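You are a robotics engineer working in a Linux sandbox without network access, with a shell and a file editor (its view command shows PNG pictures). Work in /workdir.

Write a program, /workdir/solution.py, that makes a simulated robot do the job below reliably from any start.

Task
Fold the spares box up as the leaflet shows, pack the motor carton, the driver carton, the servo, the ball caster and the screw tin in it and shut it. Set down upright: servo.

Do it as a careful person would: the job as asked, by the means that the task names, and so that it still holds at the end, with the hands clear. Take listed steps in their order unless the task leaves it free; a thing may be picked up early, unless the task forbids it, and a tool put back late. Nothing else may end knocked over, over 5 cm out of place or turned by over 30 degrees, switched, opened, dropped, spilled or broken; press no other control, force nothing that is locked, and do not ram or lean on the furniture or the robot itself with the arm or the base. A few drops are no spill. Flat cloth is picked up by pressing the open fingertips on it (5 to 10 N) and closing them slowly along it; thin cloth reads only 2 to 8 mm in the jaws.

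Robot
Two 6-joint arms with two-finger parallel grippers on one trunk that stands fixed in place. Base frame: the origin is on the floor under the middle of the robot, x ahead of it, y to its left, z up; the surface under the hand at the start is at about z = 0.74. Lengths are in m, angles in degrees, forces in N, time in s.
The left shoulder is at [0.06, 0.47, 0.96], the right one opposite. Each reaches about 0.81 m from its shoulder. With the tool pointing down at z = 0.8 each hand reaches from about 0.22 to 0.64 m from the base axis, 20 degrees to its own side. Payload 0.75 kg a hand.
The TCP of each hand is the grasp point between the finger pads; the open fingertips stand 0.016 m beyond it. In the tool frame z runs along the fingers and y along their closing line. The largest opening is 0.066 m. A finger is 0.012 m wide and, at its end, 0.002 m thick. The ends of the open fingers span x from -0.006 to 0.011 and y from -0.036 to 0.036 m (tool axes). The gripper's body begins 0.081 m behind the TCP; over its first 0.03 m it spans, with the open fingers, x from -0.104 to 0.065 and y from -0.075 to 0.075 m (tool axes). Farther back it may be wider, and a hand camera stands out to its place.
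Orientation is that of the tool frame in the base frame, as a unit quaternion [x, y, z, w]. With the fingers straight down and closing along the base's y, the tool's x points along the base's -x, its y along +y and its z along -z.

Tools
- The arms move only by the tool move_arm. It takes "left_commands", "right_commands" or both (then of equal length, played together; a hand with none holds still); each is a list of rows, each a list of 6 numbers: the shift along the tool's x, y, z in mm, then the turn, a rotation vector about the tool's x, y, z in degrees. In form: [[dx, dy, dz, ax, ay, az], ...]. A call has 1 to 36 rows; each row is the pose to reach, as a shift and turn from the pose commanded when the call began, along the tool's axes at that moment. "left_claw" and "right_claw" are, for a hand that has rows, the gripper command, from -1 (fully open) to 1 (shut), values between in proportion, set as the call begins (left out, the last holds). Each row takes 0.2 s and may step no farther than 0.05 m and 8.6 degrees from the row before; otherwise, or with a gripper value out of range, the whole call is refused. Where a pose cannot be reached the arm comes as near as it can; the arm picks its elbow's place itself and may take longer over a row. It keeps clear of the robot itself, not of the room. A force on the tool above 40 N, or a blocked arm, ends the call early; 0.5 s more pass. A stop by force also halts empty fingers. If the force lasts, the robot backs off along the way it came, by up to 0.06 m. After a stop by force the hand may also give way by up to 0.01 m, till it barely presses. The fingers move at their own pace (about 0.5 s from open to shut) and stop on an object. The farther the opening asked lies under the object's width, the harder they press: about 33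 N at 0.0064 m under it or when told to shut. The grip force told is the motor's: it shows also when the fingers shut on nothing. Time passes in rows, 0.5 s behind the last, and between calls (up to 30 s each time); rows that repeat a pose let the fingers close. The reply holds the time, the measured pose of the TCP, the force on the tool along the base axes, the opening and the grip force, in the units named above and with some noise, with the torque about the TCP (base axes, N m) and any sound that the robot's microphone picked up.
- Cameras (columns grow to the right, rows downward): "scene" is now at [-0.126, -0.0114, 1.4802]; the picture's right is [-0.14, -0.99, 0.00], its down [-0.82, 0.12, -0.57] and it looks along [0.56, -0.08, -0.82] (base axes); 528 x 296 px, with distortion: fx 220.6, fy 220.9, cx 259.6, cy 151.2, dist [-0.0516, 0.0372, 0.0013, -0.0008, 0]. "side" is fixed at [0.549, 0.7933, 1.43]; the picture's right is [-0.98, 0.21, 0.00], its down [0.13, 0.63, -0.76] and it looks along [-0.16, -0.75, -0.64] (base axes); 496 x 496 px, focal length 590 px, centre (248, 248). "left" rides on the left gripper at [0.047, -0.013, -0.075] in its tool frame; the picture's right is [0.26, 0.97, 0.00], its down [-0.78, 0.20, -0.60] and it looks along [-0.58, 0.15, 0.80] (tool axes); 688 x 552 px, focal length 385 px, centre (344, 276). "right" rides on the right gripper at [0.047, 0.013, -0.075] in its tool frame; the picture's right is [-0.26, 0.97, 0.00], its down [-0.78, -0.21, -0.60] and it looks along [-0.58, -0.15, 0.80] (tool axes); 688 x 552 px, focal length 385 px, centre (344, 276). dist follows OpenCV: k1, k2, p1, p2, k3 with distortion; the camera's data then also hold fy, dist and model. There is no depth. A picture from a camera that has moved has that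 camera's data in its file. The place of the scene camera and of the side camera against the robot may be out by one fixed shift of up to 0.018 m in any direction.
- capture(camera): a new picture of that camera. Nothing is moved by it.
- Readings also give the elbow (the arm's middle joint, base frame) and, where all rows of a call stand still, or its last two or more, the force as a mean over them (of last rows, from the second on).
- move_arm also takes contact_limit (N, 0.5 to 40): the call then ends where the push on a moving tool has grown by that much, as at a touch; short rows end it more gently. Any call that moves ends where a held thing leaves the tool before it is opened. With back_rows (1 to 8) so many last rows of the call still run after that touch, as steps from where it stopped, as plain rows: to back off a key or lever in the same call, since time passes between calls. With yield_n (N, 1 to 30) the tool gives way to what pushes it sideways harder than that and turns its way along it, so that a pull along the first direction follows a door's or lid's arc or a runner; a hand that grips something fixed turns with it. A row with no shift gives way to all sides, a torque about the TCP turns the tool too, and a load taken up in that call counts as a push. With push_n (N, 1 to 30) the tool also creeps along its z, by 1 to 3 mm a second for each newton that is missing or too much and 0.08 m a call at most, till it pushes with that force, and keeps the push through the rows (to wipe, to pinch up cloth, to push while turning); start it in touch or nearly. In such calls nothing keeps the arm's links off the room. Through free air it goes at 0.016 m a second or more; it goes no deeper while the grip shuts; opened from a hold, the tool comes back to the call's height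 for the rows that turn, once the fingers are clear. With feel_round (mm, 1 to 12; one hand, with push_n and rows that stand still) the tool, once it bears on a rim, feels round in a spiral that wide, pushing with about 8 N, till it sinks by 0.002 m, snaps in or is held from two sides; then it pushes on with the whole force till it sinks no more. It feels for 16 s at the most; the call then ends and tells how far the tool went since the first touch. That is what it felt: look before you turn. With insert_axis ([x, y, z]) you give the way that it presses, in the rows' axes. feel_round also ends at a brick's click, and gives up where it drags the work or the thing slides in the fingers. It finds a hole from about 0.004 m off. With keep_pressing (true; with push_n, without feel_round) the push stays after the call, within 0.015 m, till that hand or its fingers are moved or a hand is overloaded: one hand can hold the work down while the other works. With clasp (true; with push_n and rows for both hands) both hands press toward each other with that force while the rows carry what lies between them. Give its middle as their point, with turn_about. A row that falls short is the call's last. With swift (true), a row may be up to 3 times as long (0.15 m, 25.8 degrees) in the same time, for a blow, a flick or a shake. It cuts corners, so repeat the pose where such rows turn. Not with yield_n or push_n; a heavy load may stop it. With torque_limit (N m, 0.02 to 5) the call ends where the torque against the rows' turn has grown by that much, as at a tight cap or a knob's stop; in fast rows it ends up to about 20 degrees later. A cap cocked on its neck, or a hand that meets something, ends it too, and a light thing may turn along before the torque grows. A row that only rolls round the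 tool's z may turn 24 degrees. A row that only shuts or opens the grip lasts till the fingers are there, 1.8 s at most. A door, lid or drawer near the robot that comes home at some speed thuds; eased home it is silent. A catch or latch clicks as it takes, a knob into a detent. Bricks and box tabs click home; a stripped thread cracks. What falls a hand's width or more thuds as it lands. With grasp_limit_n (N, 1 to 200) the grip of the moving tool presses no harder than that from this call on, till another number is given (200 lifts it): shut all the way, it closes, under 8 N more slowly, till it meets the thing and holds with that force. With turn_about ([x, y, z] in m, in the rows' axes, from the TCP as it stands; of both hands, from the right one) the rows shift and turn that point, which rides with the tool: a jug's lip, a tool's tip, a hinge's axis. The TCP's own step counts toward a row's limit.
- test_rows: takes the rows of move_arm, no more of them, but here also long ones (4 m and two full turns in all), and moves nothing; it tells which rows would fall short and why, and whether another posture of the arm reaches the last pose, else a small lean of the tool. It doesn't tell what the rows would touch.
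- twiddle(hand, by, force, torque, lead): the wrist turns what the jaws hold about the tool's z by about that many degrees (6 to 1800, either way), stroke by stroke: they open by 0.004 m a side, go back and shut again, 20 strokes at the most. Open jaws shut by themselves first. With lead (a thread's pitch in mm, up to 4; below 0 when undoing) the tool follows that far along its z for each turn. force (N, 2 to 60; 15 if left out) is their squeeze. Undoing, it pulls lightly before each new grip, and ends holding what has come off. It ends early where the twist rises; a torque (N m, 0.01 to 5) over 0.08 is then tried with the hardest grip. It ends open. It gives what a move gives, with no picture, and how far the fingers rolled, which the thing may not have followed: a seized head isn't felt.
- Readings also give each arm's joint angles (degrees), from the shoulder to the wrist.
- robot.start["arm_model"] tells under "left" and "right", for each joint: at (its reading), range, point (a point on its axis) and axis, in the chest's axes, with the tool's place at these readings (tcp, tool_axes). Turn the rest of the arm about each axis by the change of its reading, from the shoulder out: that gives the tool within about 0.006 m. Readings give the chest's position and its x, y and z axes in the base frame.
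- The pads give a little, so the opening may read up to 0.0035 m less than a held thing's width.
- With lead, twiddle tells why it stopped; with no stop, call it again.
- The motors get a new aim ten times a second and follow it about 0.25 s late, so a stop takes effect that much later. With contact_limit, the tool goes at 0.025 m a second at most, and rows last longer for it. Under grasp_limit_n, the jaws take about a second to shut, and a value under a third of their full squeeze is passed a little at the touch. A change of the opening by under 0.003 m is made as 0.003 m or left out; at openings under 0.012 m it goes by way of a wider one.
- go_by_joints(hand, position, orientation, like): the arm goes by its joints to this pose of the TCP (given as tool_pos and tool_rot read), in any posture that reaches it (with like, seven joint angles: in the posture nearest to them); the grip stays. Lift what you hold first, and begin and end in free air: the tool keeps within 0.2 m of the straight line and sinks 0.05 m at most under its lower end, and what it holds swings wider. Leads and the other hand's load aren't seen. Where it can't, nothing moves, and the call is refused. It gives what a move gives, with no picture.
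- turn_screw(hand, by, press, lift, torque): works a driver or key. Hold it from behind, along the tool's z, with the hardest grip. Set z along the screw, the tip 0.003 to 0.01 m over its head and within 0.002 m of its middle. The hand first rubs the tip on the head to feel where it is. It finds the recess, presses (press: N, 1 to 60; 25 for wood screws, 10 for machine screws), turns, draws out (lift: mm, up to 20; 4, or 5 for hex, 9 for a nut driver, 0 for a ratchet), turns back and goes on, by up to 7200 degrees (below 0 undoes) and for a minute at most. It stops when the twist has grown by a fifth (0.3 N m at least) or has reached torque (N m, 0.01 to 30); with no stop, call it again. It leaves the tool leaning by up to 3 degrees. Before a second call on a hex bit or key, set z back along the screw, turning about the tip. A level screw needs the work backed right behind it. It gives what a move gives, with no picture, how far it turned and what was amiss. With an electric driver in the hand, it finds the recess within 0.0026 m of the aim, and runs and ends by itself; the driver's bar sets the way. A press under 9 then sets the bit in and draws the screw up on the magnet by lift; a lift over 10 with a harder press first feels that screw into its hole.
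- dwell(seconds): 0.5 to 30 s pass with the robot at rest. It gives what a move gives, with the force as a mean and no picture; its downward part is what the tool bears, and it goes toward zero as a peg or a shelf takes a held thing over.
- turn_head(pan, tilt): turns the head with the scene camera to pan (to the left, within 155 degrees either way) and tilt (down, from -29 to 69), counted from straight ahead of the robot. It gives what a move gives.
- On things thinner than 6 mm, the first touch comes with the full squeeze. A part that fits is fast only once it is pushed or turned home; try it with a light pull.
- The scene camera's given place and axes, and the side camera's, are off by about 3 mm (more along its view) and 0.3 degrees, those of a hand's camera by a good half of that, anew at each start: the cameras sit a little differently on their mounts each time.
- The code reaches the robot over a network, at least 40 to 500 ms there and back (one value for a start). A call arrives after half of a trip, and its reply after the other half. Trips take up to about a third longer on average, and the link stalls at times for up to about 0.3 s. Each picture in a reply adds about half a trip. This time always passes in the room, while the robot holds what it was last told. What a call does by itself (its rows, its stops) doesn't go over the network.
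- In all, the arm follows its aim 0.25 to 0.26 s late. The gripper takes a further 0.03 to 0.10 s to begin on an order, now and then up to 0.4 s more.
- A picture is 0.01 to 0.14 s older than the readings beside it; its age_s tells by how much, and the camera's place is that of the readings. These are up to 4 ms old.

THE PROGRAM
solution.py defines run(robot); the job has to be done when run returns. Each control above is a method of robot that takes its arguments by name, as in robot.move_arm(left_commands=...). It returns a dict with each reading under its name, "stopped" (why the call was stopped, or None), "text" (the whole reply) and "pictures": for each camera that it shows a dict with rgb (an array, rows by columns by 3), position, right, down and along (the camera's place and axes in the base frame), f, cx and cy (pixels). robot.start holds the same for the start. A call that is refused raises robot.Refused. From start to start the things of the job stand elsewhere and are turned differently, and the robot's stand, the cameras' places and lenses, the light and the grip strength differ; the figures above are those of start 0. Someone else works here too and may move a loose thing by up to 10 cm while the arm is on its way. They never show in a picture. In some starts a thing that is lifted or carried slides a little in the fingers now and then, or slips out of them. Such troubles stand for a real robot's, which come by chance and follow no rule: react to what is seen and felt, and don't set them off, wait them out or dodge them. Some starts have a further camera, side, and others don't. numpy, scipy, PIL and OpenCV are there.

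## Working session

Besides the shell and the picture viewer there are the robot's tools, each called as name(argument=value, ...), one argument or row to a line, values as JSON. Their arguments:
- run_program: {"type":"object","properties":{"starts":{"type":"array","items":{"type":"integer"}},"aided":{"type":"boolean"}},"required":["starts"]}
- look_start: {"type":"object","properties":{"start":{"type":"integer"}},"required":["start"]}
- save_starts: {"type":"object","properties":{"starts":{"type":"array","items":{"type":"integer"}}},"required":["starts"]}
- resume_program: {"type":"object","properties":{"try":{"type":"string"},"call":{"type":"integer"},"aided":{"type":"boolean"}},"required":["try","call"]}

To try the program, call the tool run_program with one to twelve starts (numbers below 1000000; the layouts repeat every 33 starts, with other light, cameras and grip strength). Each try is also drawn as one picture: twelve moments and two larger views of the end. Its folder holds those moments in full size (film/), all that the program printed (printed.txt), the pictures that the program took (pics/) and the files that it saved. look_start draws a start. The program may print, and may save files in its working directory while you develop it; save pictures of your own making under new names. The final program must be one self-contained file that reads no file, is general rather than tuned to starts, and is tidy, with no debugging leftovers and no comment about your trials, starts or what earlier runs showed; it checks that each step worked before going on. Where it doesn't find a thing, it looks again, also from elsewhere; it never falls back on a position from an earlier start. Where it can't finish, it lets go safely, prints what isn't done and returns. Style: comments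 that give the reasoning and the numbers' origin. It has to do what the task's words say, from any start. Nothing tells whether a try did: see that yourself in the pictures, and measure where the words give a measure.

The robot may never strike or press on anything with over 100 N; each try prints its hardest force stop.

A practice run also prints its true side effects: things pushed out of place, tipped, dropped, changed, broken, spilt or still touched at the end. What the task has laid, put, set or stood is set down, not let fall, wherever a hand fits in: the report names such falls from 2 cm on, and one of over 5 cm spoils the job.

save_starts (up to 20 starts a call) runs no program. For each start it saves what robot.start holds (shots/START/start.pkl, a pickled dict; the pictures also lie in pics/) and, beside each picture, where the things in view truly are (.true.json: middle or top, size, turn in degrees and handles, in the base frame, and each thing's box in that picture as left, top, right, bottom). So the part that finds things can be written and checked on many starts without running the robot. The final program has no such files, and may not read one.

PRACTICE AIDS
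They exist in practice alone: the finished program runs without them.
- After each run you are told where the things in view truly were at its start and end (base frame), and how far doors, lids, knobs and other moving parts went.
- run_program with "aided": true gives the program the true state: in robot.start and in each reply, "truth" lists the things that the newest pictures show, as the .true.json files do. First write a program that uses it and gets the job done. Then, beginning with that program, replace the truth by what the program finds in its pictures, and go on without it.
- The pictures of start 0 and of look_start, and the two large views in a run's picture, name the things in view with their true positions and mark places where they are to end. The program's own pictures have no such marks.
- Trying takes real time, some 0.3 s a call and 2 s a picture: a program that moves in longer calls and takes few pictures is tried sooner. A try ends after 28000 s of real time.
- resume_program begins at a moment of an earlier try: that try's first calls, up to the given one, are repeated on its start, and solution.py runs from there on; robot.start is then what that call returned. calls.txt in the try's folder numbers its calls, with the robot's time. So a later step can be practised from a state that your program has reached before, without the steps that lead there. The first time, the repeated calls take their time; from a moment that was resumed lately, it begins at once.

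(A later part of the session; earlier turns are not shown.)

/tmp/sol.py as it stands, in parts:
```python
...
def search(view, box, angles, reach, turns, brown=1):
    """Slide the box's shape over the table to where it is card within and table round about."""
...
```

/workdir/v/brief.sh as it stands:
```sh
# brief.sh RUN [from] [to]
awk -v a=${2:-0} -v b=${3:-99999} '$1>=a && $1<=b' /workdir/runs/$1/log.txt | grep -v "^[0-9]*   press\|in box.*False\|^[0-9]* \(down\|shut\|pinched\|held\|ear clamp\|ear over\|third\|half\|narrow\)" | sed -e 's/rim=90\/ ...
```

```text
truly, parts that move: spares box left back ear turns from 90 (shut) to 0 (open) degrees: 0 at the start, 0 to 141.9 on the way, 83.6 at the end; spares box left side turns from 90 (shut) to 0 (open) degrees: 0 at the start, -0.1 to 130.1 on the way, 82.2 at the end; spares box back wall turns from 90 (shut) to 0 (open) degrees: -0 at the start, -1.4 to 3.5 on the way, -0.1 at the end; spares box left lid wing turns from 90 (shut) to 0 (open) degrees: 0 at the start, 0 to 1.4 on the way, 1.4 at the end; spares box lid flap turns from 90 (shut) to 0 (open) degrees: 0 at the start, 0 to 0 on the way, 0 at the end; spares box lid turns from 90 (shut) to 0 (open) degrees: 0 at the start, -0.6 to 0.5 on the way, 0.1 at the end; spares box right back ear turns from 90 (shut) to 0 (open) degrees: 0 at the start, 0 to 142.6 on the way, 80.6 at the end; spares box right lid wing turns from 90 (shut) to 0 (open) degrees: 0 at the start, 0 to 0.4 on the way, 0.3 at the end
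beginning the step anew: the box does not look as it should
beginning the step anew: the box does not look as it should
beginning the step anew: the box does not look as it should
beginning the step anew: the box does not look as it should
beginning the step anew: the box does not look as it should
beginning the step anew: the box does not look as it should

start 135: the program ran to its end; ended at 1509 s after 775 calls; force stops 0; side effects: none; picture: runs/063_start135/film.png
truly, at the start (base frame, m): spares box middle [0.398, 0.08, 0.741], turned 22.0 degrees; motor carton middle [0.649, -0.155, 0.755], turned 26.0 degrees; spares box inside top [0.397, 0.082, 0.743], turned 22.0 degrees; driver carton middle [0.488, -0.167, 0.749], turned 162.0 degrees; servo middle [0.308, -0.098, 0.755], turned -99.0 degrees; ball caster middle [0.373, -0.154, 0.751], turned -132.0 degrees; screw tin middle [0.305, -0.167, 0.75], turned -6.0 degrees; spares box left side middle [0.292, 0.037, 0.741], turned to 0.0 degrees (shut 90.0, open 0.0); spares box back wall middle [0.36, 0.172, 0.741], turned to -0.0 degrees (shut 90.0, open 0.0); spares box left back ear middle [0.255, 0.128, 0.741], turned to 0.0 degrees (shut 90.0, open 0.0); spares box front wall middle [0.436, -0.012, 0.741], turned to -0.0 degrees (shut 90.0, open 0.0); spares box left front ear middle [0.331, -0.057, 0.741], turned to -0.0 degrees (shut 90.0, open 0.0); spares box lid middle [0.325, 0.259, 0.741], turned to 0.0 degrees (shut 90.0, open 0.0); spares box right side middle [0.504, 0.123, 0.741], turned to 0.0 degrees (shut 90.0, open 0.0); spares box wall top middle [0.446, -0.036, 0.741], turned to -0.0 degrees (shut 90.0, open 0.0); spares box left lid wing middle [0.227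, 0.222, 0.741], turned to 0.0 degrees (shut 90.0, open 0.0)
truly, at the end (base frame, m): green plug middle [0.331, -0.415, 0.746], turned -90.0 degrees; yellow plug middle [0.331, -0.37, 0.746], turned -90.0 degrees; green lead middle [0.455, -0.417, 0.743]; orange plug middle [0.331, -0.325, 0.746], turned -90.0 degrees; yellow lead middle [0.455, -0.372, 0.743]; orange lead middle [0.455, -0.327, 0.743]; red plug middle [0.331, -0.28, 0.746], turned -90.0 degrees; red lead middle [0.455, -0.282, 0.743]; green plug middle [0.579, -0.415, 0.746], turned -90.0 degrees; yellow plug middle [0.579, -0.37, 0.746], turned -90.0 degrees; orange t-shirt middle [0.533, 0.74, 0.77], its own corners (two of the hem, then the upper outer ends) [[0.456, 0.76, 0.742], [0.522, 0.711, 0.745], [0.521, 0.654, 0.741], [0.478, 0.829, 0.741]], the middle of its top edge [0.632, 0.715, 0.749], 18% lying open; orange plug middle [0.579, -0.325, 0.746], turned -90.0 degrees; red plug middle [0.579, -0.28, 0.746], turned -90.0 degrees
truly, parts that move: spares box left side turns from 90 (shut) to 0 (open) degrees: 0 at the start, -0.2 to 130.1 on the way, 89.1 at the end; spares box back wall turns from 90 (shut) to 0 (open) degrees: -0 at the start, -4.6 to 90.6 on the way, 87.7 at the end; spares box left back ear turns from 90 (shut) to 0 (open) degrees: 0 at the start, 0 to 142.4 on the way, 90.2 at the end; spares box front wall turns from 90 (shut) to 0 (open) degrees: -0 at the start, -2.3 to 91.3 on the way, 89.4 at the end; spares box left front ear turns from 90 (shut) to 0 (open) degrees: -0 at the start, -1 to 140.9 on the way, 89.6 at the end; spares box lid turns from 90 (shut) to 0 (open) degrees: 0 at the start, -3.6 to 92.2 on the way, 92.2 at the end; spares box right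 side turns from 90 (shut) to 0 (open) degrees: 0 at the start, 0 to 131 on the way, 89.1 at the end; spares box wall top turns from 90 (shut) to 0 (open) degrees: -0 at the start, -0.1 to 96.6 on the way, 81.1 at the end

start 136: the program ran to its end; ended at 1531 s after 876 calls; force stops 0; side effects: none; picture: runs/063_start136/film.png
truly, at the start (base frame, m): spares box middle [0.455, 0.121, 0.741], turned -3.0 degrees; motor carton middle [0.686, -0.187, 0.755], turned -177.0 degrees; spares box inside top [0.455, 0.123, 0.743], turned -3.0 degrees; driver carton middle [0.459, -0.13, 0.749], turned -146.0 degrees; servo middle [0.539, -0.195, 0.755], turned 156.0 degrees; ball caster middle [0.307, -0.09, 0.751], turned -121.0 degrees; screw tin middle [0.303, -0.191, 0.75], turned 107.0 degrees; spares box left side middle [0.341, 0.128, 0.741], turned to 0.0 degrees (shut 90.0, open 0.0); spares box left back ear middle [0.347, 0.227, 0.741], turned to 0.0 degrees (shut 90.0, open 0.0); spares box left front ear middle [0.335, 0.027, 0.741], turned to -0.0 degrees (shut 90.0, open 0.0); red plug middle [0.331, -0.28, 0.746], turned -90.0 degrees; red lead middle [0.455, -0.282, 0.743]; spares box back wall middle [0.461, 0.22, 0.741], turned to -0.0 degrees (shut 90.0, open 0.0); orange plug middle [0.331, -0.325, 0.746], turned -90.0 degrees; spares box front wall middle [0.449, 0.022, 0.741], turned to -0.0 degrees (shut 90.0, open 0.0); spares box wall top middle [0.447, -0.004, 0.741], turned to -0.0 degrees (shut 90.0, open 0.0)
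truly, at the end (base frame, m): green plug middle [0.331, -0.415, 0.746], turned -90.0 degrees; yellow plug middle [0.331, -0.37, 0.746], turned -90.0 degrees; green lead middle [0.455, -0.417, 0.743]; orange plug middle [0.331, -0.325, 0.746], turned -90.0 degrees; yellow lead middle [0.455, -0.372, 0.743]; orange lead middle [0.455, -0.327, 0.743]; red plug middle [0.331, -0.28, 0.746], turned -90.0 degrees; red lead middle [0.455, -0.282, 0.743]; green plug middle [0.579, -0.415, 0.746], turned -90.0 degrees; yellow plug middle [0.579, -0.37, 0.746], turned -90.0 degrees; orange t-shirt middle [0.533, 0.74, 0.77], its own corners (two of the hem, then the upper outer ends) [[0.455, 0.761, 0.742], [0.522, 0.711, 0.745], [0.521, 0.654, 0.741], [0.478, 0.829, 0.741]], the middle of its top edge [0.632, 0.715, 0.749], 18% lying open; orange plug middle [0.579, -0.325, 0.746], turned -90.0 degrees; red plug middle [0.579, -0.28, 0.746], turned -90.0 degrees
truly, parts that move: spares box left side turns from 90 (shut) to 0 (open) degrees: 0 at the start, -0.1 to 131.4 on the way, 89.1 at the end; spares box left back ear turns from 90 (shut) to 0 (open) degrees: 0 at the start, 0 to 142.7 on the way, 89.5 at the end; spares box left front ear turns from 90 (shut) to 0 (open) degrees: -0 at the start, -1.1 to 140.2 on the way, 89.6 at the end; spares box back wall turns from 90 (shut) to 0 (open) degrees: -0 at the start, -3.9 to 90.6 on the way, 87.2 at the end; spares box front wall turns from 90 (shut) to 0 (open) degrees: -0 at the start, -0.5 to 91.3 on the way, 89.5 at the end; spares box wall top turns from 90 (shut) to 0 (open) degrees: -0 at the start, -0.2 to 96.7 on the way, 77.7 at the end; spares box lid flap turns from 90 (shut) to 0 (open) degrees: 0 at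 the start, -15.4 to 104.1 on the way, 86.7 at the end; spares box left lid wing turns from 90 (shut) to 0 (open) degrees: 0 at the start, -0.1 to 145.3 on the way, 87.5 at the end
beginning the step anew: the ball caster has been moved

start 137: the program ran to its end; ended at 1802 s after 832 calls; force stops 0; side effects: none; picture: runs/063_start137/film.png
truly, at the start (base frame, m): spares box middle [0.438, 0.201, 0.741], turned -5.0 degrees; motor carton middle [0.546, -0.03, 0.755], turned -141.0 degrees; spares box inside top [0.438, 0.203, 0.743], turned -5.0 degrees; driver carton middle [0.542, -0.123, 0.749], turned 169.0 degrees; servo middle [0.29, -0.106, 0.755], turned -46.0 degrees; ball caster middle [0.398, -0.022, 0.751], turned 10.0 degrees; screw tin middle [0.466, -0.104, 0.75], turned 69.0 degrees; spares box left side middle [0.324, 0.211, 0.741], turned to 0.0 degrees (shut 90.0, open 0.0); red plug middle [0.331, -0.23, 0.746], turned -90.0 degrees; spares box left back ear middle [0.332, 0.309, 0.741], turned to 0.0 degrees (shut 90.0, open 0.0); spares box left front ear middle [0.316, 0.109, 0.741], turned to -0.0 degrees (shut 90.0, open 0.0); spares box back wall middle [0.446, 0.3, 0.741], turned to -0.0 degrees (shut 90.0, open 0.0); spares box front wall middle [0.429, 0.102, 0.741], turned to -0.0 degrees (shut 90.0, open 0.0); orange plug middle [0.331, -0.275, 0.746], turned -90.0 degrees; spares box wall top middle [0.427, 0.077, 0.741], turned to -0.0 degrees (shut 90.0, open 0.0); red lead middle [0.455, -0.232, 0.743]
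truly, at the end (base frame, m): green plug middle [0.331, -0.365, 0.746], turned -90.0 degrees; yellow plug middle [0.331, -0.32, 0.746], turned -90.0 degrees; green lead middle [0.455, -0.367, 0.743]; yellow lead middle [0.455, -0.322, 0.743]; orange plug middle [0.331, -0.275, 0.746], turned -90.0 degrees; orange lead middle [0.455, -0.277, 0.743]; red plug middle [0.331, -0.23, 0.746], turned -90.0 degrees; green plug middle [0.579, -0.365, 0.746], turned -90.0 degrees; red lead middle [0.455, -0.232, 0.743]; yellow plug middle [0.579, -0.32, 0.746], turned -90.0 degrees; orange t-shirt middle [0.533, 0.79, 0.77], its own corners (two of the hem, then the upper outer ends) [[0.456, 0.81, 0.742], [0.522, 0.761, 0.745], [0.521, 0.704, 0.741], [0.478, 0.879, 0.741]], the middle of its top edge [0.632, 0.765, 0.749], 18% lying open; orange plug middle [0.579, -0.275, 0.746], turned -90.0 degrees
truly, parts that move: spares box left side turns from 90 (shut) to 0 (open) degrees: 0 at the start, -0.3 to 130.5 on the way, 89.2 at the end; spares box left back ear turns from 90 (shut) to 0 (open) degrees: 0 at the start, 0 to 142.1 on the way, 89.5 at the end; spares box left front ear turns from 90 (shut) to 0 (open) degrees: -0 at the start, -1.4 to 140.7 on the way, 89.6 at the end; spares box back wall turns from 90 (shut) to 0 (open) degrees: -0 at the start, -2 to 90.6 on the way, 87.2 at the end; spares box front wall turns from 90 (shut) to 0 (open) degrees: -0 at the start, -0.6 to 91.1 on the way, 89.4 at the end; spares box wall top turns from 90 (shut) to 0 (open) degrees: -0 at the start, -0.1 to 97.7 on the way, 81.1 at the end; spares box left lid wing turns from 90 (shut) to 0 (open) degrees: 0 at the start, 0 to 143.6 on the way, 87.5 at the end; spares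 box lid flap turns from 90 (shut) to 0 (open) degrees: 0 at the start, -13.7 to 104.4 on the way, 86.4 at the end

start 138: the program ran to its end; ended at 1398 s after 815 calls; force stops 0; side effects: none; picture: runs/063_start138/film.png
truly, at the start (base frame, m): spares box middle [0.413, 0.133, 0.741], turned 13.0 degrees; motor carton middle [0.441, -0.143, 0.755], turned 36.0 degrees; spares box inside top [0.413, 0.135, 0.743], turned 13.0 degrees; driver carton middle [0.605, -0.154, 0.749], turned -109.0 degrees; servo middle [0.315, -0.12, 0.755], turned 102.0 degrees; ball caster middle [0.696, -0.17, 0.751], turned -106.0 degrees; screw tin middle [0.295, -0.199, 0.75], turned 86.0 degrees; red lead middle [0.455, -0.282, 0.743]; orange lead middle [0.455, -0.327, 0.743]; red plug middle [0.331, -0.28, 0.746], turned -90.0 degrees; orange plug middle [0.331, -0.325, 0.746], turned -90.0 degrees; yellow lead middle [0.455, -0.372, 0.743]; spares box left side middle [0.302, 0.108, 0.741], turned to 0.0 degrees (shut 90.0, open 0.0); spares box left front ear middle [0.325, 0.009, 0.741], turned to -0.0 degrees (shut 90.0, open 0.0); spares box front wall middle [0.435, 0.037, 0.741], turned to -0.0 degrees (shut 90.0, open 0.0); yellow plug middle [0.331, -0.37, 0.746], turned -90.0 degrees
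truly, at the end (base frame, m): green plug middle [0.331, -0.415, 0.746], turned -90.0 degrees; yellow plug middle [0.331, -0.37, 0.746], turned -90.0 degrees; green lead middle [0.455, -0.417, 0.743]; orange plug middle [0.331, -0.325, 0.746], turned -90.0 degrees; yellow lead middle [0.455, -0.372, 0.743]; orange lead middle [0.455, -0.327, 0.743]; red plug middle [0.331, -0.28, 0.746], turned -90.0 degrees; red lead middle [0.455, -0.282, 0.743]; green plug middle [0.579, -0.415, 0.746], turned -90.0 degrees; yellow plug middle [0.579, -0.37, 0.746], turned -90.0 degrees; orange t-shirt middle [0.533, 0.74, 0.77], its own corners (two of the hem, then the upper outer ends) [[0.456, 0.76, 0.742], [0.522, 0.711, 0.745], [0.521, 0.654, 0.741], [0.478, 0.829, 0.741]], the middle of its top edge [0.632, 0.715, 0.749], 18% lying open; orange plug middle [0.579, -0.325, 0.746], turned -90.0 degrees; red plug middle [0.579, -0.28, 0.746], turned -90.0 degrees
truly, parts that move: spares box left side turns from 90 (shut) to 0 (open) degrees: 0 at the start, -0.1 to 131.3 on the way, 89.2 at the end; spares box left front ear turns from 90 (shut) to 0 (open) degrees: -0 at the start, -1.4 to 140.9 on the way, 89.6 at the end; spares box front wall turns from 90 (shut) to 0 (open) degrees: -0 at the start, -1.8 to 91.4 on the way, 89.5 at the end; spares box lid flap turns from 90 (shut) to 0 (open) degrees: 0 at the start, -15.3 to 104.1 on the way, 86.7 at the end; spares box lid turns from 90 (shut) to 0 (open) degrees: 0 at the start, -1.4 to 93 on the way, 93 at the end; spares box right lid wing turns from 90 (shut) to 0 (open) degrees: 0 at the start, 0 to 146.8 on the way, 87.6 at the end; spares box left lid wing turns from 90 (shut) to 0 (open) degrees: 0 at the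 start, 0 to 145.2 on the way, 87.5 at the end; spares box back wall turns from 90 (shut) to 0 (open) degrees: -0 at the start, -2.7 to 90.6 on the way, 87.7 at the end
beginning the step anew: stopped in row 9 (right hand): the held thing left the tool; the commanded pose is now the measured one

start 139: the program ran to its end; ended at 1752 s after 1184 calls; force stops 0; side effects: sp caster was dropped, not set down; ball caster was let fall 5 cm into its place; picture: runs/063_start139/film.png
truly, at the start (base frame, m): spares box middle [0.404, 0.132, 0.741], turned -7.0 degrees; motor carton middle [0.582, -0.123, 0.755], turned -108.0 degrees; spares box inside top [0.404, 0.133, 0.743], turned -7.0 degrees; driver carton middle [0.51, -0.134, 0.749], turned 0.0 degrees; servo middle [0.43, -0.105, 0.755], turned -163.0 degrees; ball caster middle [0.282, -0.039, 0.751], turned -5.0 degrees; screw tin middle [0.331, -0.1, 0.75], turned -19.0 degrees; spares box back wall middle [0.415, 0.23, 0.741], turned to -0.0 degrees (shut 90.0, open 0.0); spares box left side middle [0.29, 0.145, 0.741], turned to 0.0 degrees (shut 90.0, open 0.0); spares box left back ear middle [0.302, 0.243, 0.741], turned to 0.0 degrees (shut 90.0, open 0.0); red plug middle [0.331, -0.23, 0.746], turned -90.0 degrees; spares box front wall middle [0.392, 0.033, 0.741], turned to -0.0 degrees (shut 90.0, open 0.0); spares box lid middle [0.426, 0.324, 0.741], turned to 0.0 degrees (shut 90.0, open 0.0); orange plug middle [0.331, -0.275, 0.746], turned -90.0 degrees; spares box right side middle [0.517, 0.118, 0.741], turned to 0.0 degrees (shut 90.0, open 0.0); spares box right back ear middle [0.528, 0.216, 0.741], turned to 0.0 degrees (shut 90.0, open 0.0)
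truly, at the end (base frame, m): ball caster middle [0.32, -0.09, 0.753], turned -2.0 degrees; green plug middle [0.331, -0.365, 0.746], turned -90.0 degrees; yellow plug middle [0.331, -0.32, 0.746], turned -90.0 degrees; green lead middle [0.455, -0.367, 0.743]; yellow lead middle [0.455, -0.322, 0.743]; orange plug middle [0.331, -0.275, 0.746], turned -90.0 degrees; orange lead middle [0.455, -0.277, 0.743]; red plug middle [0.331, -0.23, 0.746], turned -90.0 degrees; green plug middle [0.579, -0.365, 0.746], turned -90.0 degrees; red lead middle [0.455, -0.232, 0.743]; yellow plug middle [0.579, -0.32, 0.746], turned -90.0 degrees; orange plug middle [0.579, -0.275, 0.746], turned -90.0 degrees; orange t-shirt middle [0.533, 0.79, 0.77], its own corners (two of the hem, then the upper outer ends) [[0.455, 0.811, 0.742], [0.522, 0.761, 0.745], [0.521, 0.704, 0.741], [0.478, 0.879, 0.741]], the middle of its top edge [0.632, 0.765, 0.749], 18% lying open
truly, parts that move: spares box back wall turns from 90 (shut) to 0 (open) degrees: -0 at the start, -5.9 to 90.7 on the way, 87.2 at the end; spares box left side turns from 90 (shut) to 0 (open) degrees: 0 at the start, -0.1 to 132.9 on the way, 89.2 at the end; spares box left back ear turns from 90 (shut) to 0 (open) degrees: 0 at the start, 0 to 142 on the way, 89.6 at the end; spares box front wall turns from 90 (shut) to 0 (open) degrees: -0 at the start, -0.2 to 91.3 on the way, 89.5 at the end; spares box lid turns from 90 (shut) to 0 (open) degrees: 0 at the start, -4.8 to 93 on the way, 93 at the end; spares box right side turns from 90 (shut) to 0 (open) degrees: 0 at the start, -0.1 to 131.1 on the way, 89.2 at the end; spares box right back ear turns from 90 (shut) to 0 (open) degrees: 0 at the start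, 0 to 143.1 on the way, 89.6 at the end; spares box lid flap turns from 90 (shut) to 0 (open) degrees: 0 at the start, -14.6 to 111.2 on the way, 86.6 at the end
beginning the step anew: stopped in row 5 (right hand): the held thing left the tool; the commanded pose is now the measured one
beginning the step anew: stopped in row 9 (right hand): the held thing left the tool; the commanded pose is now the measured one
beginning the step anew: the ball caster is not between the fingers

start 140: the program ran to its end; ended at 1638 s after 834 calls; force stops 0; side effects: none; picture: runs/063_start140/film.png
truly, at the start (base frame, m): spares box middle [0.459, 0.132, 0.741], turned -3.0 degrees; motor carton middle [0.62, -0.093, 0.755], turned -68.0 degrees; spares box inside top [0.459, 0.134, 0.743], turned -3.0 degrees; driver carton middle [0.505, -0.132, 0.749], turned -92.0 degrees; servo middle [0.292, -0.09, 0.755], turned -82.0 degrees; ball caster middle [0.434, -0.139, 0.751], turned -166.0 degrees; screw tin middle [0.272, 0.035, 0.75], turned 59.0 degrees; red lead middle [0.455, -0.232, 0.743]; red plug middle [0.331, -0.23, 0.746], turned -90.0 degrees; orange lead middle [0.455, -0.277, 0.743]; orange plug middle [0.331, -0.275, 0.746], turned -90.0 degrees; spares box left side middle [0.345, 0.138, 0.741], turned to 0.0 degrees (shut 90.0, open 0.0); yellow lead middle [0.455, -0.322, 0.743]; yellow plug middle [0.331, -0.32, 0.746], turned -90.0 degrees; spares box left front ear middle [0.34, 0.036, 0.741], turned to -0.0 degrees (shut 90.0, open 0.0); spares box left back ear middle [0.35, 0.237, 0.741], turned to 0.0 degrees (shut 90.0, open 0.0)
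truly, at the end (base frame, m): green plug middle [0.331, -0.365, 0.746], turned -90.0 degrees; yellow plug middle [0.331, -0.32, 0.746], turned -90.0 degrees; green lead middle [0.455, -0.367, 0.743]; yellow lead middle [0.455, -0.322, 0.743]; orange plug middle [0.331, -0.275, 0.746], turned -90.0 degrees; orange lead middle [0.455, -0.277, 0.743]; red plug middle [0.331, -0.23, 0.746], turned -90.0 degrees; green plug middle [0.579, -0.365, 0.746], turned -90.0 degrees; red lead middle [0.455, -0.232, 0.743]; yellow plug middle [0.579, -0.32, 0.746], turned -90.0 degrees; orange t-shirt middle [0.533, 0.79, 0.77], its own corners (two of the hem, then the upper outer ends) [[0.456, 0.81, 0.742], [0.522, 0.761, 0.745], [0.521, 0.704, 0.741], [0.478, 0.879, 0.741]], the middle of its top edge [0.632, 0.765, 0.749], 18% lying open; orange plug middle [0.579, -0.275, 0.746], turned -90.0 degrees
truly, parts that move: spares box left side turns from 90 (shut) to 0 (open) degrees: 0 at the start, -0.1 to 130.4 on the way, 89.2 at the end; spares box left front ear turns from 90 (shut) to 0 (open) degrees: -0 at the start, -1.4 to 140.8 on the way, 89.6 at the end; spares box left back ear turns from 90 (shut) to 0 (open) degrees: 0 at the start, 0 to 142.2 on the way, 89.5 at the end; spares box lid flap turns from 90 (shut) to 0 (open) degrees: 0 at the start, -14.7 to 106.2 on the way, 86.5 at the end; spares box left lid wing turns from 90 (shut) to 0 (open) degrees: 0 at the start, -0.3 to 144.4 on the way, 87.5 at the end; spares box lid turns from 90 (shut) to 0 (open) degrees: 0 at the start, -0.4 to 93 on the way, 93 at the end; spares box back wall turns from 90 (shut) to 0 (open) degrees: -0 at the start, -1.8 to 90.6 on the way, 87.2 at the end; spares box right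 back ear turns from 90 (shut) to 0 (open) degrees: 0 at the start, 0 to 142 on the way, 89.5 at the end
```

```bash
cd /workdir; grep -n "MARK" runs/063_start134/log.txt; sh v/brief.sh 063_start134 300 480 | head -70
```

```text
2:96 MARK calibrated t132
42:238 MARK 0 raise the near side wall t347
61:325 MARK 1 raise the far side wall t483
69:372 MARK 2 turn the far ears in t578
77:419 MARK 3 turn the near ears in t669
301 tipped (0.364 0.176 4) tip[100, 98, 18] F[4, -1, 8] w35.2 fBE=10 fS=77
308 look err(1.9 -0.8 -0.5) fS=42/39 fBE=14/15 (0.357 0.176 1)
314 clamped (0.366 0.178 2) tip[101, -3, 3] F[-13, 9, 11] w2.2 nS=76 fBE=15 fS=87
317 over (0.382 0.174 5) tip[99, 0, 4] F[2, -1, 16] w3.0 fBE=1 fS=129
325 look err(2.0 -0.6 0.5) fS=78/78 fBE=8/8 (0.384 0.170 4)
325 MARK 1 raise the far side wall t483
330 inspect servo 0.88 (0.383 0.176 4) fBE=8 fS=78
344 look err(0.7 -0.1 -0.4)  (0.352 0.180 4)
372 look err(0.5 0.2 -0.3) fS=78/78 fFE=80/79 fBE=80/81 (0.358 0.180 2)
372 MARK 2 turn the far ears in t578
377 inspect servo 0.88 (0.358 0.184 3) fS=78 fFE=79
390 look err(0.3 0.6 0.2)  (0.385 0.173 -5)
419 look err(0.2 0.2 -0.3) nS=78/78 nFE=80/80 nBE=80/80 (0.384 0.172 -5)
419 MARK 3 turn the near ears in t669
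424 inspect servo 0.87 (0.385 0.176 -4) nS=78 nFE=80
433 tipped (0.383 0.126 -1 t48) tip[-55, -26, 147] F[-1, 1, 0] w3.8 nBE=93 nS=86 back=-1 front=30
440 look err(0.4 -0.3 0.0) front=17/15 nBE=80/85 (0.385 0.174 -3)
452 look err(-0.1 -0.5 -0.1) front=17/15 nBE=80/84 (0.391 0.081 -0)
480 # stopped in row 1 (right hand): the held thing left the tool; the commanded pose is now the measured one
```

```bash
cd /workdir; grep -n "MARK" runs/063_start132/log.txt | tail -8; sh v/brief.sh 063_start132 700 1000 | grep -v "find\|inspect\|in box" | head -80
```

```text
73:412 MARK 2 turn the far ears in t675
80:457 MARK 3 turn the near ears in t768
150:611 MARK 4 roll the front wall over and lock it t1023
153:630 MARK 5 crease the back wall t1072
157:656 MARK 6 crease the lid's near wing t1139
161:682 MARK 7 crease the lid's far wing t1204
165:706 MARK 8 crease the lid's flap t1270
221:872 MARK 9 pack the five things t1509
706 look err(0.3 -1.7 -0.9) rim=82/77 inner=97/102 back=32/35 fW=87/77 (0.381 0.058 -6)
706 MARK 8 crease the lid's flap t1270
723 look err(-0.4 -2.7 -1.0) rim=82/77 inner=97/102 back=32/35 fW=87/77 (0.361 -0.002 -0)
738 before screw tin 0.84 1.0 (0.359 -0.001 0) 
740 got (0.359 -0.001 0) tip[-41, -167, 8] F[-3, -3, 0] w40.8 
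741 over (0.359 -0.001 0) tip[-46, 38, 62] F[-9, -19, 0] w40.8 
743 put (0.359 -0.001 0) tip[-46, 40, 11] F[1, 1, -2] w40.8 
748 bare 70 (0.359 -0.001 0) 
760 before ball caster 0.85 1.0 (0.359 -0.001 0) 
762 got (0.359 -0.001 0) tip[92, -194, 7] F[5, 3, 0] w23.9 
763 over (0.359 -0.001 0) tip[7, 40, 48] F[-13, -21, 0] w23.9 
766 put (0.359 -0.001 0) tip[7, 42, 12] F[-2, -4, -2] w23.9 
771 bare 71 (0.359 -0.001 0) 
783 before motor carton 0.82 1.0 (0.359 -0.001 0) 
787 got (0.359 -0.001 0) tip[286, -107, 12] F[4, 3, 0] w29.4 
788 over (0.359 -0.001 0) tip[176, -146, 51] F[12, 8, -8] w29.4 
791 put (0.359 -0.001 0) tip[178, -148, 12] F[5, 4, -1] w29.4 
796 bare 71 (0.359 -0.001 0) 
808 before motor carton 0.79 1.0 (0.359 -0.001 0) 
810 got (0.359 -0.001 0) tip[172, -150, 8] F[5, 3, 0] w29.4 
812 over (0.359 -0.001 0) tip[49, 11, 62] F[-16, -21, -1] w29.4 
815 put (0.359 -0.001 0) tip[53, 9, 11] F[2, 1, -2] w29.4 
820 bare 70 (0.359 -0.001 0) 
832 before driver carton 0.75 1.0 (0.359 -0.001 0) 
834 got (0.359 -0.001 0) tip[271, -175, 10] F[15, 9, 0] w41.1 
835 over (0.359 -0.001 0) tip[-46, -17, 66] F[-7, -10, 2] w41.1 
837 put (0.359 -0.001 0) tip[-45, -14, 13] F[3, 5, -1] w41.1 
842 bare 69 (0.359 -0.001 0) 
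854 before servo 0.86 0.0 (0.359 -0.001 0) 
856 got (0.359 -0.001 0) tip[36, -161, 9] F[-1, -1, 0] w19.2 
857 over (0.359 -0.001 0) tip[6, -20, 62] F[-11, -16, 1] w19.2 
859 put (0.359 0.000 0) tip[7, -18, 11] F[-2, -4, -1] w19.0 
864 bare 73 (0.359 0.000 0) 
872 look err(-0.4 -3.3 -0.9) rim=82/77 inner=97/102 back=32/35 fW=87/77 (0.361 -0.002 -0)
872 MARK 9 pack the five things t1509
885 up (0.360 -0.001 0) tip[0, 64, 126] F[-2, 4, -2] w0.0 inner=103 lid=11
892 stop (0.360 0.000 0) tip[0, -81, 24] F[-1, -1, -1] w60.3 inner=102 lid=12
896 # stopped in row 1 (left hand): the force on the tool passed its limit at 40 N (the readings are from after the stop); the commanded pose is now t
896 stop L (0.368 -0.007 -1) tip[11, 61, 64] F[4, 0, 1] w59.5 nBE=107 lid=42 fBE=107
896 stop R (0.368 -0.007 -1) tip[8, -88, 24] F[0, -4, 2] w60.3 
896 UPSET stopped in row 1 (left hand): the force on the tool passed its limit at 40 N (the readings are from after the stop); the commanded pose is n
902 things screw[-46,34,13] ball [8,40,14] motor[54,4,18] drive[-45,-19,12] servo[7,-21,18]
903 look err(-0.7 -4.4 -0.9) rim=82/78 inner=97/101 back=51/91 lid=9/29 fW=87/75 (0.370 -0.007 -1)
907 look err(-0.9 -4.3 -0.7) rim=82/78 inner=97/101 back=52/45 lid=10/20 fW=87/75 (0.370 -0.007 -1)
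918 up (0.359 -0.001 -1) tip[-1, 61, 127] F[2, -2, -2] w0.0 nBE=85 back=45 nFE=90 inner=102 lid=29 fBE=85 fW=75
925 stop (0.359 0.000 0) tip[1, -82, 24] F[-6, -4, 0] w60.3 inner=101
929 # stopped in row 1 (left hand): the force on the tool passed its limit at 40 N (the readings are from after the stop); the commanded pose is now t
929 stop L (0.367 -0.007 -1) tip[9, 61, 63] F[2, 1, 3] w59.3 nBE=109 fBE=109
929 stop R (0.367 -0.007 -1) tip[8, -88, 24] F[-2, -4, 2] w60.3 
929 UPSET stopped in row 1 (left hand): the force on the tool passed its limit at 40 N (the readings are from after the stop); the commanded pose is n
936 things screw[-46,35,13] ball [8,41,14] motor[55,6,18] drive[-45,-19,12] servo[8,-21,18]
937 look err(-0.6 -4.1 -1.2) rim=82/78 inner=97/101 back=51/91 lid=13/25 fW=87/75 (0.369 -0.008 -1)
941 look err(-0.4 -3.9 -0.9) rim=82/78 inner=97/101 back=59/46 lid=2/21 fW=87/73 (0.370 -0.007 -1)
954 up (0.361 -0.001 -1 t1) tip[0, 62, 127] F[-1, 3, -2] w0.0 nBE=85 back=46 nFE=90 inner=103 lid=30 fBE=85 fW=73 fFE=90
961 stop (0.361 0.001 0) tip[0, -81, 24] F[-4, -3, 0] w60.3 inner=102
965 # stopped in row 1 (left hand): the force on the tool passed its limit at 42 N (the readings are from after the stop); the commanded pose is now t
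965 stop L (0.370 -0.007 -1) tip[11, 61, 64] F[4, -2, 2] w59.0 nBE=107 fBE=107
965 stop R (0.370 -0.007 -1) tip[9, -88, 24] F[-1, -4, 1] w60.3 
965 UPSET stopped in row 1 (left hand): the force on the tool passed its limit at 42 N (the readings are from after the stop); the commanded pose is n
972 things screw[-46,35,13] ball [8,42,14] motor[54,5,18] drive[-45,-17,12] servo[7,-19,18]
973 look err(-0.6 -3.2 -0.7) rim=82/77 inner=97/102 back=59/91 lid=2/25 fW=87/73 (0.372 -0.007 -1)
977 look err(-0.7 -4.0 -0.8) rim=82/77 inner=97/102 back=59/46 lid=2/21 fW=87/72 (0.372 -0.007 -1)
989 up (0.359 -0.002 0) tip[-1, 62, 128] F[-4, 3, -1] w0.0 nBE=85 back=46 nFE=90 inner=103 lid=30 fBE=85 fW=72 fFE=90
995 stop (0.360 0.000 0) tip[1, -81, 24] F[1, -1, -1] w60.3 inner=102
999 # stopped in row 1 (left hand): the force on the tool passed its limit at 40 N (the readings are from after the stop); the commanded pose is now t
999 stop L (0.367 -0.006 -1) tip[10, 61, 64] F[2, 0, 2] w59.8 nBE=108 fBE=108
999 stop R (0.367 -0.006 -1) tip[8, -87, 24] F[-1, -4, 1] w60.3 
999 UPSET stopped in row 1 (left hand): the force on the tool passed its limit at 40 N (the readings are from after the stop); the commanded pose is n
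```

```bash
cd /workdir; awk '$1>=630 && $1<=706' runs/063_start132/log.txt | cut -c1-170; echo; for r in runs/063_start1{85,86,33,35,36,37,38,39,40} runs/062_start1{23,24,25,26,27,28,29,30}; do echo $r; grep "wing over" $r/log.txt | cut -c1-150; grep -A3 "wing over" $r/log.txt | grep look | grep -o "[nf]W=[0-9/]*" | tr '\n' ' '; echo; done
```

```text
630 look err(0.1 -3.6 -0.8) rim=82/78 inner=97/101 back=33/36 lid=4/2 (0.378 0.058 -0)
630 MARK 5 crease the back wall t1072
644 wing clamp (0.379 0.060 -20) tip[-115, 201, 91] F[-3, -1, 0] w1.8 back=36 inner=103 nW=0 lid=2 fBE=84 rim=78
645 wing over (0.381 0.058 -20) tip[-66, 195, 100] F[-8, 4, -3] w2.6 nW=144 flap=-15 lid=-3
656 look err(10.5 0.4 -0.5) rim=82/77 inner=97/102 back=33/37 lid=4/-0 flap=0/-4 nW=87/86 (0.392 0.058 -20)
656 MARK 6 crease the lid's near wing t1139
670 wing clamp (0.369 0.059 6) tip[114, 196, 97] F[2, -1, 0] w2.3 back=37 nW=86 flap=-4 lid=-0 fW=6
671 wing over (0.373 0.059 3) tip[63, 191, 102] F[2, -2, 0] w3.4 lid=2 fW=127
682 look err(-0.2 -3.8 -0.3) rim=82/77 inner=97/102 back=33/31 lid=4/2 flap=0/-4 fW=87/77 (0.373 0.056 5)
682 MARK 7 crease the lid's far wing t1204
694 flap clamp (0.380 0.059 -6) tip[0, 243, 127] F[-1, 1, -1] w2.1 back=31 flap=9 fW=77
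695 flap over (0.380 0.058 -6 t1) tip[0, 214, 124] F[-1, 2, 0] w1.8 flap=104 lid=4
706 look err(0.3 -1.7 -0.9) rim=82/77 inner=97/102 back=32/35 fW=87/77 (0.381 0.058 -6)
706 MARK 8 crease the lid's flap t1270

runs/063_start185
512 wing over (0.380 0.060 -20 t2) tip[-63, 198, 100] F[0, 2, 1] w2.3 nW=143 flap=-14 lid=-3
538 wing over (0.367 0.060 7) tip[67, 194, 107] F[-2, 2, -1] w0.0 fW=-1
560 wing over (0.380 0.063 5 t2) tip[66, 195, 100] F[1, 2, 1] w2.3 flap=-12 fW=144
nW=87/86 fW=1/ fW=87/86 
runs/063_start186
574 wing over (0.386 0.058 -20 t1) tip[-63, 192, 105] F[2, 2, 0] w2.5 flap=-14 nW=144 lid=-2
599 wing over (0.383 0.060 6) tip[66, 192, 105] F[0, 3, -2] w2.0 flap=-15 lid=1 fW=146
nW=87/86 fW=87/87 
runs/063_start133
474 wing over (0.381 0.062 -20) tip[-66, 191, 106] F[-1, 3, -2] w2.5 nW=144 lid=-3 flap=-14
500 wing over (0.380 0.065 6 t1) tip[67, 188, 109] F[4, 0, -2] w2.1 fW=144 flap=-15
nW=87/86 fW=87/87 
runs/063_start135
515 wing over (0.379 0.061 -20) tip[-64, 194, 102] F[-9, 4, -3] w2.5 lid=-3 nW=144 flap=-15
541 wing over (0.371 0.062 2 t1) tip[63, 189, 104] F[0, -3, -2] w2.2 lid=3 fW=143
nW=87/86 fW=99/86 
runs/063_start136
592 wing over (0.383 0.061 -20 t1) tip[-64, 193, 104] F[-5, 3, 0] w2.2 flap=-15 nW=145
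622 wing over (0.380 0.061 4) tip[63, 189, 103] F[2, -4, -1] w2.0 flap=-9 lid=3 fW=146
nW=87/87 fW=100/87 
runs/063_start137
576 wing over (0.382 0.057 -20) tip[-66, 196, 100] F[-6, 6, -1] w2.9 nW=143 flap=-14 lid=0
600 wing over (0.377 0.059 3) tip[62, 191, 103] F[0, 0, -2] w2.2 lid=5 fW=145
nW=87/86 fW=87/87 
runs/063_start138
553 wing over (0.383 0.063 -20) tip[-64, 191, 104] F[-2, 1, -1] w2.2 flap=-15 lid=-1 nW=144
579 wing over (0.384 0.062 5) tip[65, 193, 105] F[1, 0, -2] w2.0 flap=-14 fW=147
nW=87/87 fW=87/88 
runs/063_start139
553 wing over (0.379 0.062 -20 t1) tip[-64, 197, 100] F[5, 2, -1] w2.5 lid=-5 flap=-15 nW=144
579 wing over (0.374 0.062 4) tip[62, 193, 102] F[-2, 0, -2] w2.2 lid=2 flap=-6 fW=146
nW=87/86 fW=87/87 
runs/063_start140
542 wing over (0.381 0.063 -20 t1) tip[-63, 195, 104] F[-6, 5, -1] w2.2 flap=-15 nW=144 lid=0
568 wing over (0.378 0.067 5 t2) tip[68, 192, 104] F[0, 2, -3] w2.2 flap=-13 fW=142
nW=87/86 fW=87/85 
runs/062_start123
534 wing over (0.382 0.065 -19 t1) tip[-65, 192, 104] F[-4, 3, -2] w2.7 flap=-14 lid=-0 nW=143
560 wing over (0.381 0.063 6 t1) tip[66, 190, 107] F[6, -1, -3] w2.2 flap=-13 lid=5 fW=145
nW=87/86 fW=87/87 
runs/062_start124
520 wing over (0.379 0.059 -20 t2) tip[-66, 197, 101] F[1, 2, 0] w3.0 nW=141 lid=-5 flap=-13
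547 wing over (0.363 0.062 7) tip[69, 192, 109] F[3, -2, -1] w0.0 fW=-0
571 wing over (0.379 0.062 6 t1) tip[65, 197, 101] F[4, 1, -1] w2.1 flap=-14 fW=146
nW=87/85 fW=0/ fW=87/87 
runs/062_start125
504 wing over (0.384 0.060 -19 t1) tip[-63, 198, 98] F[6, 2, 0] w2.5 nW=145 flap=-15 lid=-2
528 wing over (0.382 0.062 6 t1) tip[65, 198, 99] F[4, 2, -2] w2.5 flap=-14 lid=-2 fW=144
nW=87/87 fW=87/86 
runs/062_start126
505 wing over (0.383 0.061 -20) tip[-65, 194, 104] F[-11, 5, -1] w2.2 nW=146 flap=-16 lid=-0
531 wing over (0.384 0.060 5 t1) tip[64, 191, 104] F[2, -3, -2] w2.0 flap=-14 lid=4 fW=147
nW=87/87 fW=87/88 
runs/062_start127
540 wing over (0.379 0.060 -19 t1) tip[-65, 192, 104] F[1, 2, 0] w2.3 flap=-14 nW=146
563 wing over (0.378 0.061 6) tip[66, 194, 103] F[2, 4, -2] w2.3 flap=-15 lid=2 fW=145
nW=87/87 fW=87/87 
runs/062_start128
616 wing over (0.378 0.061 -20 t1) tip[-65, 196, 101] F[-1, 1, -2] w2.6 lid=-4 flap=-15 nW=144
640 wing over (0.377 0.061 5) tip[66, 196, 100] F[3, 1, -4] w2.2 flap=-15 fW=146
nW=87/86 fW=87/87 
runs/062_start129
474 wing over (0.382 0.059 -20 t1) tip[-64, 195, 102] F[-6, 3, -1] w2.3 nW=145 lid=-2 flap=-15
497 wing over (0.374 0.061 3) tip[62, 189, 104] F[-1, -3, -1] w1.9 lid=3 fW=144
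nW=87/87 fW=98/87 
runs/062_start130
592 wing over (0.377 0.059 -20 t1) tip[-65, 192, 105] F[-2, 2, -2] w3.0 flap=-14 lid=-0 nW=142
618 wing over (0.375 0.062 6 t1) tip[67, 191, 106] F[0, -1, -3] w3.0 flap=-14 lid=1 fW=143
nW=87/85 fW=87/85 
```

```bash
cd /workdir; awk '$1>=452 && $1<=570' runs/063_start134/log.txt | cut -c1-170 | head -70
```

```text
452 look err(-0.1 -0.5 -0.1) front=17/15 nBE=80/84 (0.391 0.081 -0)
463 third (0.392 0.086 1 t1) tip[-17, -125, 69] F[-2, -4, -3] w0.0 nBE=84 nS=89 back=0 nFE=86 front=50 rim=8 inner=7
465 half (0.392 0.087 1) tip[-18, -110, 69] F[3, 0, 0] w43.7 nFE=88 front=74 rim=7 fFE=85
466   press [-1.  0. -0.] [0. 2. 0.] (0.392 0.087 1) tip[-20, -93, 70] F[-7, -10, 6] w43.8 fS=76 nFE=89 front=85 fFE=88
467   press [-1. -0. -0.] [0. 1. 1.] (0.392 0.087 1) tip[-20, -80, 67] F[-8, -12, 7] w44.0 front=91 rim=11 inner=9 fFE=92
468   press [-1. -0. -1.] [1. 1. 2.] (0.392 0.087 1) tip[-19, -70, 62] F[-7, -14, 9] w44.0 nFE=93 rim=23 inner=13 fFE=95
469   press [-1.  0. -1.] [0. 0. 1.] (0.392 0.087 1) tip[-20, -63, 56] F[-8, -14, 8] w44.2 fS=77 nFE=95 rim=35 fFE=98
470   press [-1.  1. -2.] [1. 0. 2.] (0.392 0.087 1) tip[-19, -60, 53] F[-9, -14, 7] w44.2 fS=79 rim=49 fFE=101
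471   press [-0.  1. -3.] [0. 1. 2.] (0.392 0.087 1) tip[-20, -58, 48] F[-10, -15, 5] w44.2 fS=82 rim=62 fFE=104
472   press [-0.  2. -4.] [0. 1. 2.] (0.392 0.087 1) tip[-20, -58, 43] F[-9, -14, 6] w44.3 fS=86 rim=72
473   press [-0.  1. -4.] [0. 1. 2.] (0.392 0.087 1) tip[-20, -58, 38] F[-9, -14, 6] w44.5 fS=88 nFE=93 rim=80 fFE=103
474   press [-1.  0. -4.] [0. 2. 0.] (0.392 0.087 1) tip[-20, -60, 37] F[-9, -13, 5] w35.4 fS=90 nFE=89 front=88 rim=91 inner=12 fFE=95
475   press [-1.  1. -5.] [-0.  1.  3.] (0.392 0.087 1) tip[-20, -61, 32] F[4, 5, 11] w35.0 fS=91 rim=96 inner=16 fFE=93
476   press [-0.  0. -5.] [-1.  1.  1.] (0.392 0.087 1) tip[-21, -63, 24] F[4, 7, 10] w35.4 inner=33 fFE=92
477   press [-0. -0. -4.] [-2.  1. -2.] (0.392 0.087 1) tip[-22, -64, 23] F[-10, -14, 6] w35.0 nS=90 inner=38 fFE=90
478   press [-0. -1. -3.] [-3.  1. -2.] (0.391 0.086 1) tip[-23, -64, 25] F[-11, -16, 3] w35.4 inner=37
479   press [ 0. -0. -4.] [-0.  2.  3.] (0.391 0.086 1) tip[-20, -61, 21] F[-13, -20, 8] w33.6 rim=97 inner=39
480 # stopped in row 1 (right hand): the held thing left the tool; the commanded pose is now the measured one
481   press [-0. -1. -1.] [-4. -1. -7.] (0.391 0.084 0) tip[-24, -64, 5] F[-2, 1, -2] w33.0 inner=52
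482   press [ 0. -1. -3.] [0. 1. 4.] (0.392 0.085 1 t2) tip[-20, -62, 11] F[-14, -17, -2] w33.8 back=1 fS=90 rim=96 inner=50
483   press [ 1. -0. -5.] [1. 2. 7.] (0.393 0.086 1 t2) tip[-19, -61, 12] F[-6, -4, 2] w33.8 
483 narrow (0.393 0.086 1 t2) tip[-19, -61, 12] F[-6, -4, 2] w33.8 
484 squeezed (0.392 0.084 0 t2) tip[-19, -69, 12] F[13, 23, -8] w19.7 front=88 rim=85 inner=79
485   press [ 0.  1. -7.] [5. 0. 9.] (0.393 0.085 1 t1) tip[-15, -63, 27] F[-10, -15, 2] w33.0 nS=89 fS=88 front=87 rim=80 inner=56
486   press [  0.   2. -10.] [4. 2. 8.] (0.392 0.085 1) tip[-16, -61, 20] F[-2, -6, 7] w33.1 back=-1 front=89 rim=82 inner=57 fFE=91
487   press [  0.   3. -12.] [1. 1. 5.] (0.392 0.085 1) tip[-19, -62, 12] F[-12, -22, 5] w32.8 front=88 rim=84 inner=63 fFE=89
488   press [ -0.   2. -13.] [2. 2. 2.] (0.393 0.086 1) tip[-18, -61, 7] F[-4, -10, 6] w33.3 
488 narrow (0.393 0.086 1) tip[-18, -61, 7] F[-4, -10, 6] w33.3 
489 squeezed (0.392 0.082 0 t2) tip[-19, -77, 9] F[12, 29, -2] w8.3 back=2 front=90 rim=70 inner=110
494 slid (0.393 0.084 0 t1) tip[-18, -74, 24] F[4, 4, 8] w10.1 back=-1 inner=109
499 slid (0.392 0.083 0 t1) tip[-20, -74, 20] F[6, 9, 10] w9.9 
504 slid (0.392 0.084 0 t1) tip[-21, -74, 22] F[-5, -7, 9] w10.9 inner=106
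509 slid (0.391 0.083 0 t1) tip[-23, -74, 17] F[-2, -2, 11] w9.9 inner=109
518 look err(0.5 -1.5 -0.1) front=86/90 rim=57/70 inner=48/108 nS=78/89 nFE=80/90 nBE=80/84 fS=78/88 fFE=80/90 (0.390 0.078 -0)
528 slid (0.390 0.079 0) tip[-22, -75, 11] F[2, 3, 9] w13.0 back=-0 nW=1 inner=104
533 slid (0.390 0.073 0) tip[-24, -82, 3] F[5, 7, 10] w10.7 inner=108
538 slid (0.389 0.073 0) tip[-24, -82, 4] F[2, 4, 10] w10.9 
543 slid (0.389 0.071 0) tip[-25, -84, 2] F[4, 5, 14] w10.7 
551 UPSET the box does not look as it should (0.359 -0.442 1 t29) front=88 rim=68 inner=88
553 # heard: thud
554 things screw[-59,334,10] ball [15,309,11] motor[241,271,15] drive[348,305,9] servo[165,299,15]
555 UPSET the box does not look as it should (0.356 -0.480 1 t12) nBE=84 nS=82 fS=82 nFE=85 front=51 rim=52 inner=60 fFE=84
557 things screw[-59,334,10] ball [15,309,11] motor[241,271,15] drive[348,305,9] servo[165,299,15]
558 UPSET the box does not look as it should (0.356 -0.480 1 t12) 
560 things screw[-59,334,10] ball [15,309,11] motor[241,271,15] drive[348,305,9] servo[165,299,15]
561 UPSET the box does not look as it should (0.356 -0.480 1 t12) 
563 things screw[-59,334,10] ball [15,309,11] motor[241,271,15] drive[348,305,9] servo[165,299,15]
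564 UPSET the box does not look as it should (0.356 -0.480 1 t12) 
566 things screw[-59,334,10] ball [15,309,11] motor[241,271,15] drive[348,305,9] servo[165,299,15]
567 UPSET the box does not look as it should (0.356 -0.480 1 t12) 
567 END t905 cpu60
```

```bash
cd /workdir; cat > v/t_lock.py <<'E'
import sys,glob,re
for d in sorted(sum([glob.glob('/workdir/runs/%s_*'%r) for r in sys.argv[1:]],[])):
    ang={};out=[]
    for l in open(d+'/log.txt'):
        if ' look ' not in l:
            for k,v in re.findall(r' (front|rim|inner)=(-?\d+)',l): ang[k]=v
        m=re.search(r'^\d+ (squeezed|slid) .*tip\[(-?\d+), (-?\d+), (-?\d+)\] F\[(-?\d+), (-?\d+), (-?\d+)\] w([\d.]+)',l)
        if m: out.append('%s z%s F%s w%s %s/%s/%s'%(m[1][:2],m[4],m[7],m[8],ang.get('front'),ang.get('rim'),ang.get('inner')))
        if 'click' in l: out.append('CLICK'*l.count('click'))
        if 'MARK 4' in l: break
    print(d[-3:],' | '.join(out).replace('CLICKCLICK','CC').replace('CLICK','C'))
E
python v/t_lock.py 062 063
```

```text
123 sq z16 F-5 w8.4 90/71/110 | sl z24 F10 w10.8 90/71/106 | sl z21 F10 w10.3 90/71/107 | sl z24 F11 w13.5 90/75/95 | CC | sl z9 F8 w9.2 90/82/99
124 sq z4 F0 w8.3 90/70/110 | CC | sl z12 F9 w9.4 90/81/99
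125 sq z3 F-6 w8.3 90/70/110 | CC | sl z10 F7 w10.0 90/81/99
126 sq z2 F-2 w8.1 90/71/109 | CC | sl z17 F10 w9.5 90/84/97
127 sq z11 F-8 w14.6 88/74/98 | sq z7 F-3 w8.3 90/70/110 | sl z25 F9 w10.4 90/70/107 | sl z24 F12 w9.9 90/70/108 | sl z19 F9 w9.4 90/80/101 | CC | sl z19 F11 w9.4 90/84/97
128 sq z13 F-9 w8.3 90/70/110 | sl z28 F10 w10.4 90/70/108 | CC | sl z26 F13 w9.2 90/81/100
129 sq z4 F-7 w8.2 90/72/109 | CC | sl z13 F9 w9.5 90/83/98
130 sq z11 F-2 w15.7 89/76/94 | sq z7 F-8 w8.4 90/71/110 | sl z22 F8 w10.0 90/79/100 | CC | sl z23 F11 w9.5 90/83/97
131 
151 sq z3 F0 w8.2 90/71/109 | sl z20 F18 w8.5 90/71/108 | CC | sl z12 F12 w9.4 90/81/99
152 sq z11 F-8 w8.3 90/72/109 | sl z44 F23 w12.1 90/63/71 | sl z47 F26 w2.7 90/76/60 | sl z45 F22 w0.0 73/56/67 | sl z44 F30 w0.0 71/49/74 | sq z2 F-1 w8.1 90/71/109 | sl z21 F18 w8.5 90/75/105 | CC | sl z13 F12 w9.6 90/80/100
153 
132 sq z12 F-9 w17.7 89/83/82 | sq z7 F-10 w22.1 89/41/116 | sq z11 F-8 w28.1 86/38/108 | sl z20 F3 w31.7 85/47/95 | sl z16 F4 w30.2 86/49/98 | sl z18 F5 w25.0 88/52/104 | sl z15 F7 w24.2 88/50/107 | sq z2 F-2 w8.3 90/70/110 | sl z21 F15 w8.6 90/72/108 | CC | sl z14 F11 w9.4 90/80/100
133 sq z13 F-8 w8.5 90/72/108 | sl z30 F11 w10.8 90/70/105 | CC | sl z24 F11 w9.4 90/80/100
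134 sq z12 F-8 w19.7 88/85/79 | sq z9 F-2 w8.3 90/70/110 | sl z24 F8 w10.1 90/70/109 | sl z20 F10 w9.9 90/70/109 | sl z22 F9 w10.9 90/70/106 | sl z17 F11 w9.9 90/70/109 | sl z11 F9 w13.0 90/70/104 | sl z3 F10 w10.7 90/70/108 | sl z4 F10 w10.9 90/70/108 | sl z2 F14 w10.7 90/70/108
135 sq z3 F0 w8.1 90/71/109 | CC | sl z12 F8 w9.6 90/83/97
136 sq z15 F-2 w16.8 88/82/84 | sq z8 F-9 w8.3 90/71/109 | sl z27 F11 w10.0 90/70/108 | CC | sl z23 F12 w9.5 90/80/100
137 sq z10 F-2 w13.4 89/72/100 | sq z8 F-9 w8.3 89/72/108 | CC | sl z23 F8 w9.8 89/82/98
138 sq z10 F-9 w8.4 90/70/110 | sl z19 F7 w9.6 90/70/110 | CC | sl z20 F11 w9.2 90/80/100
139 sq z4 F-3 w8.3 90/70/110 | CC | sl z14 F9 w9.4 90/81/99
140 sq z2 F-6 w8.1 90/71/110 | sl z31 F26 w8.9 90/69/110 | sl z15 F14 w9.2 90/79/101 | CC | sl z10 F10 w9.6 90/83/98
164 
185 sq z2 F-5 w8.2 90/71/109 | CC | sl z13 F7 w9.7 90/82/98
186 sq z1 F-7 w8.0 90/71/109 | sl z13 F8 w9.5 90/79/101 | CC | sl z12 F12 w9.2 90/81/99
```

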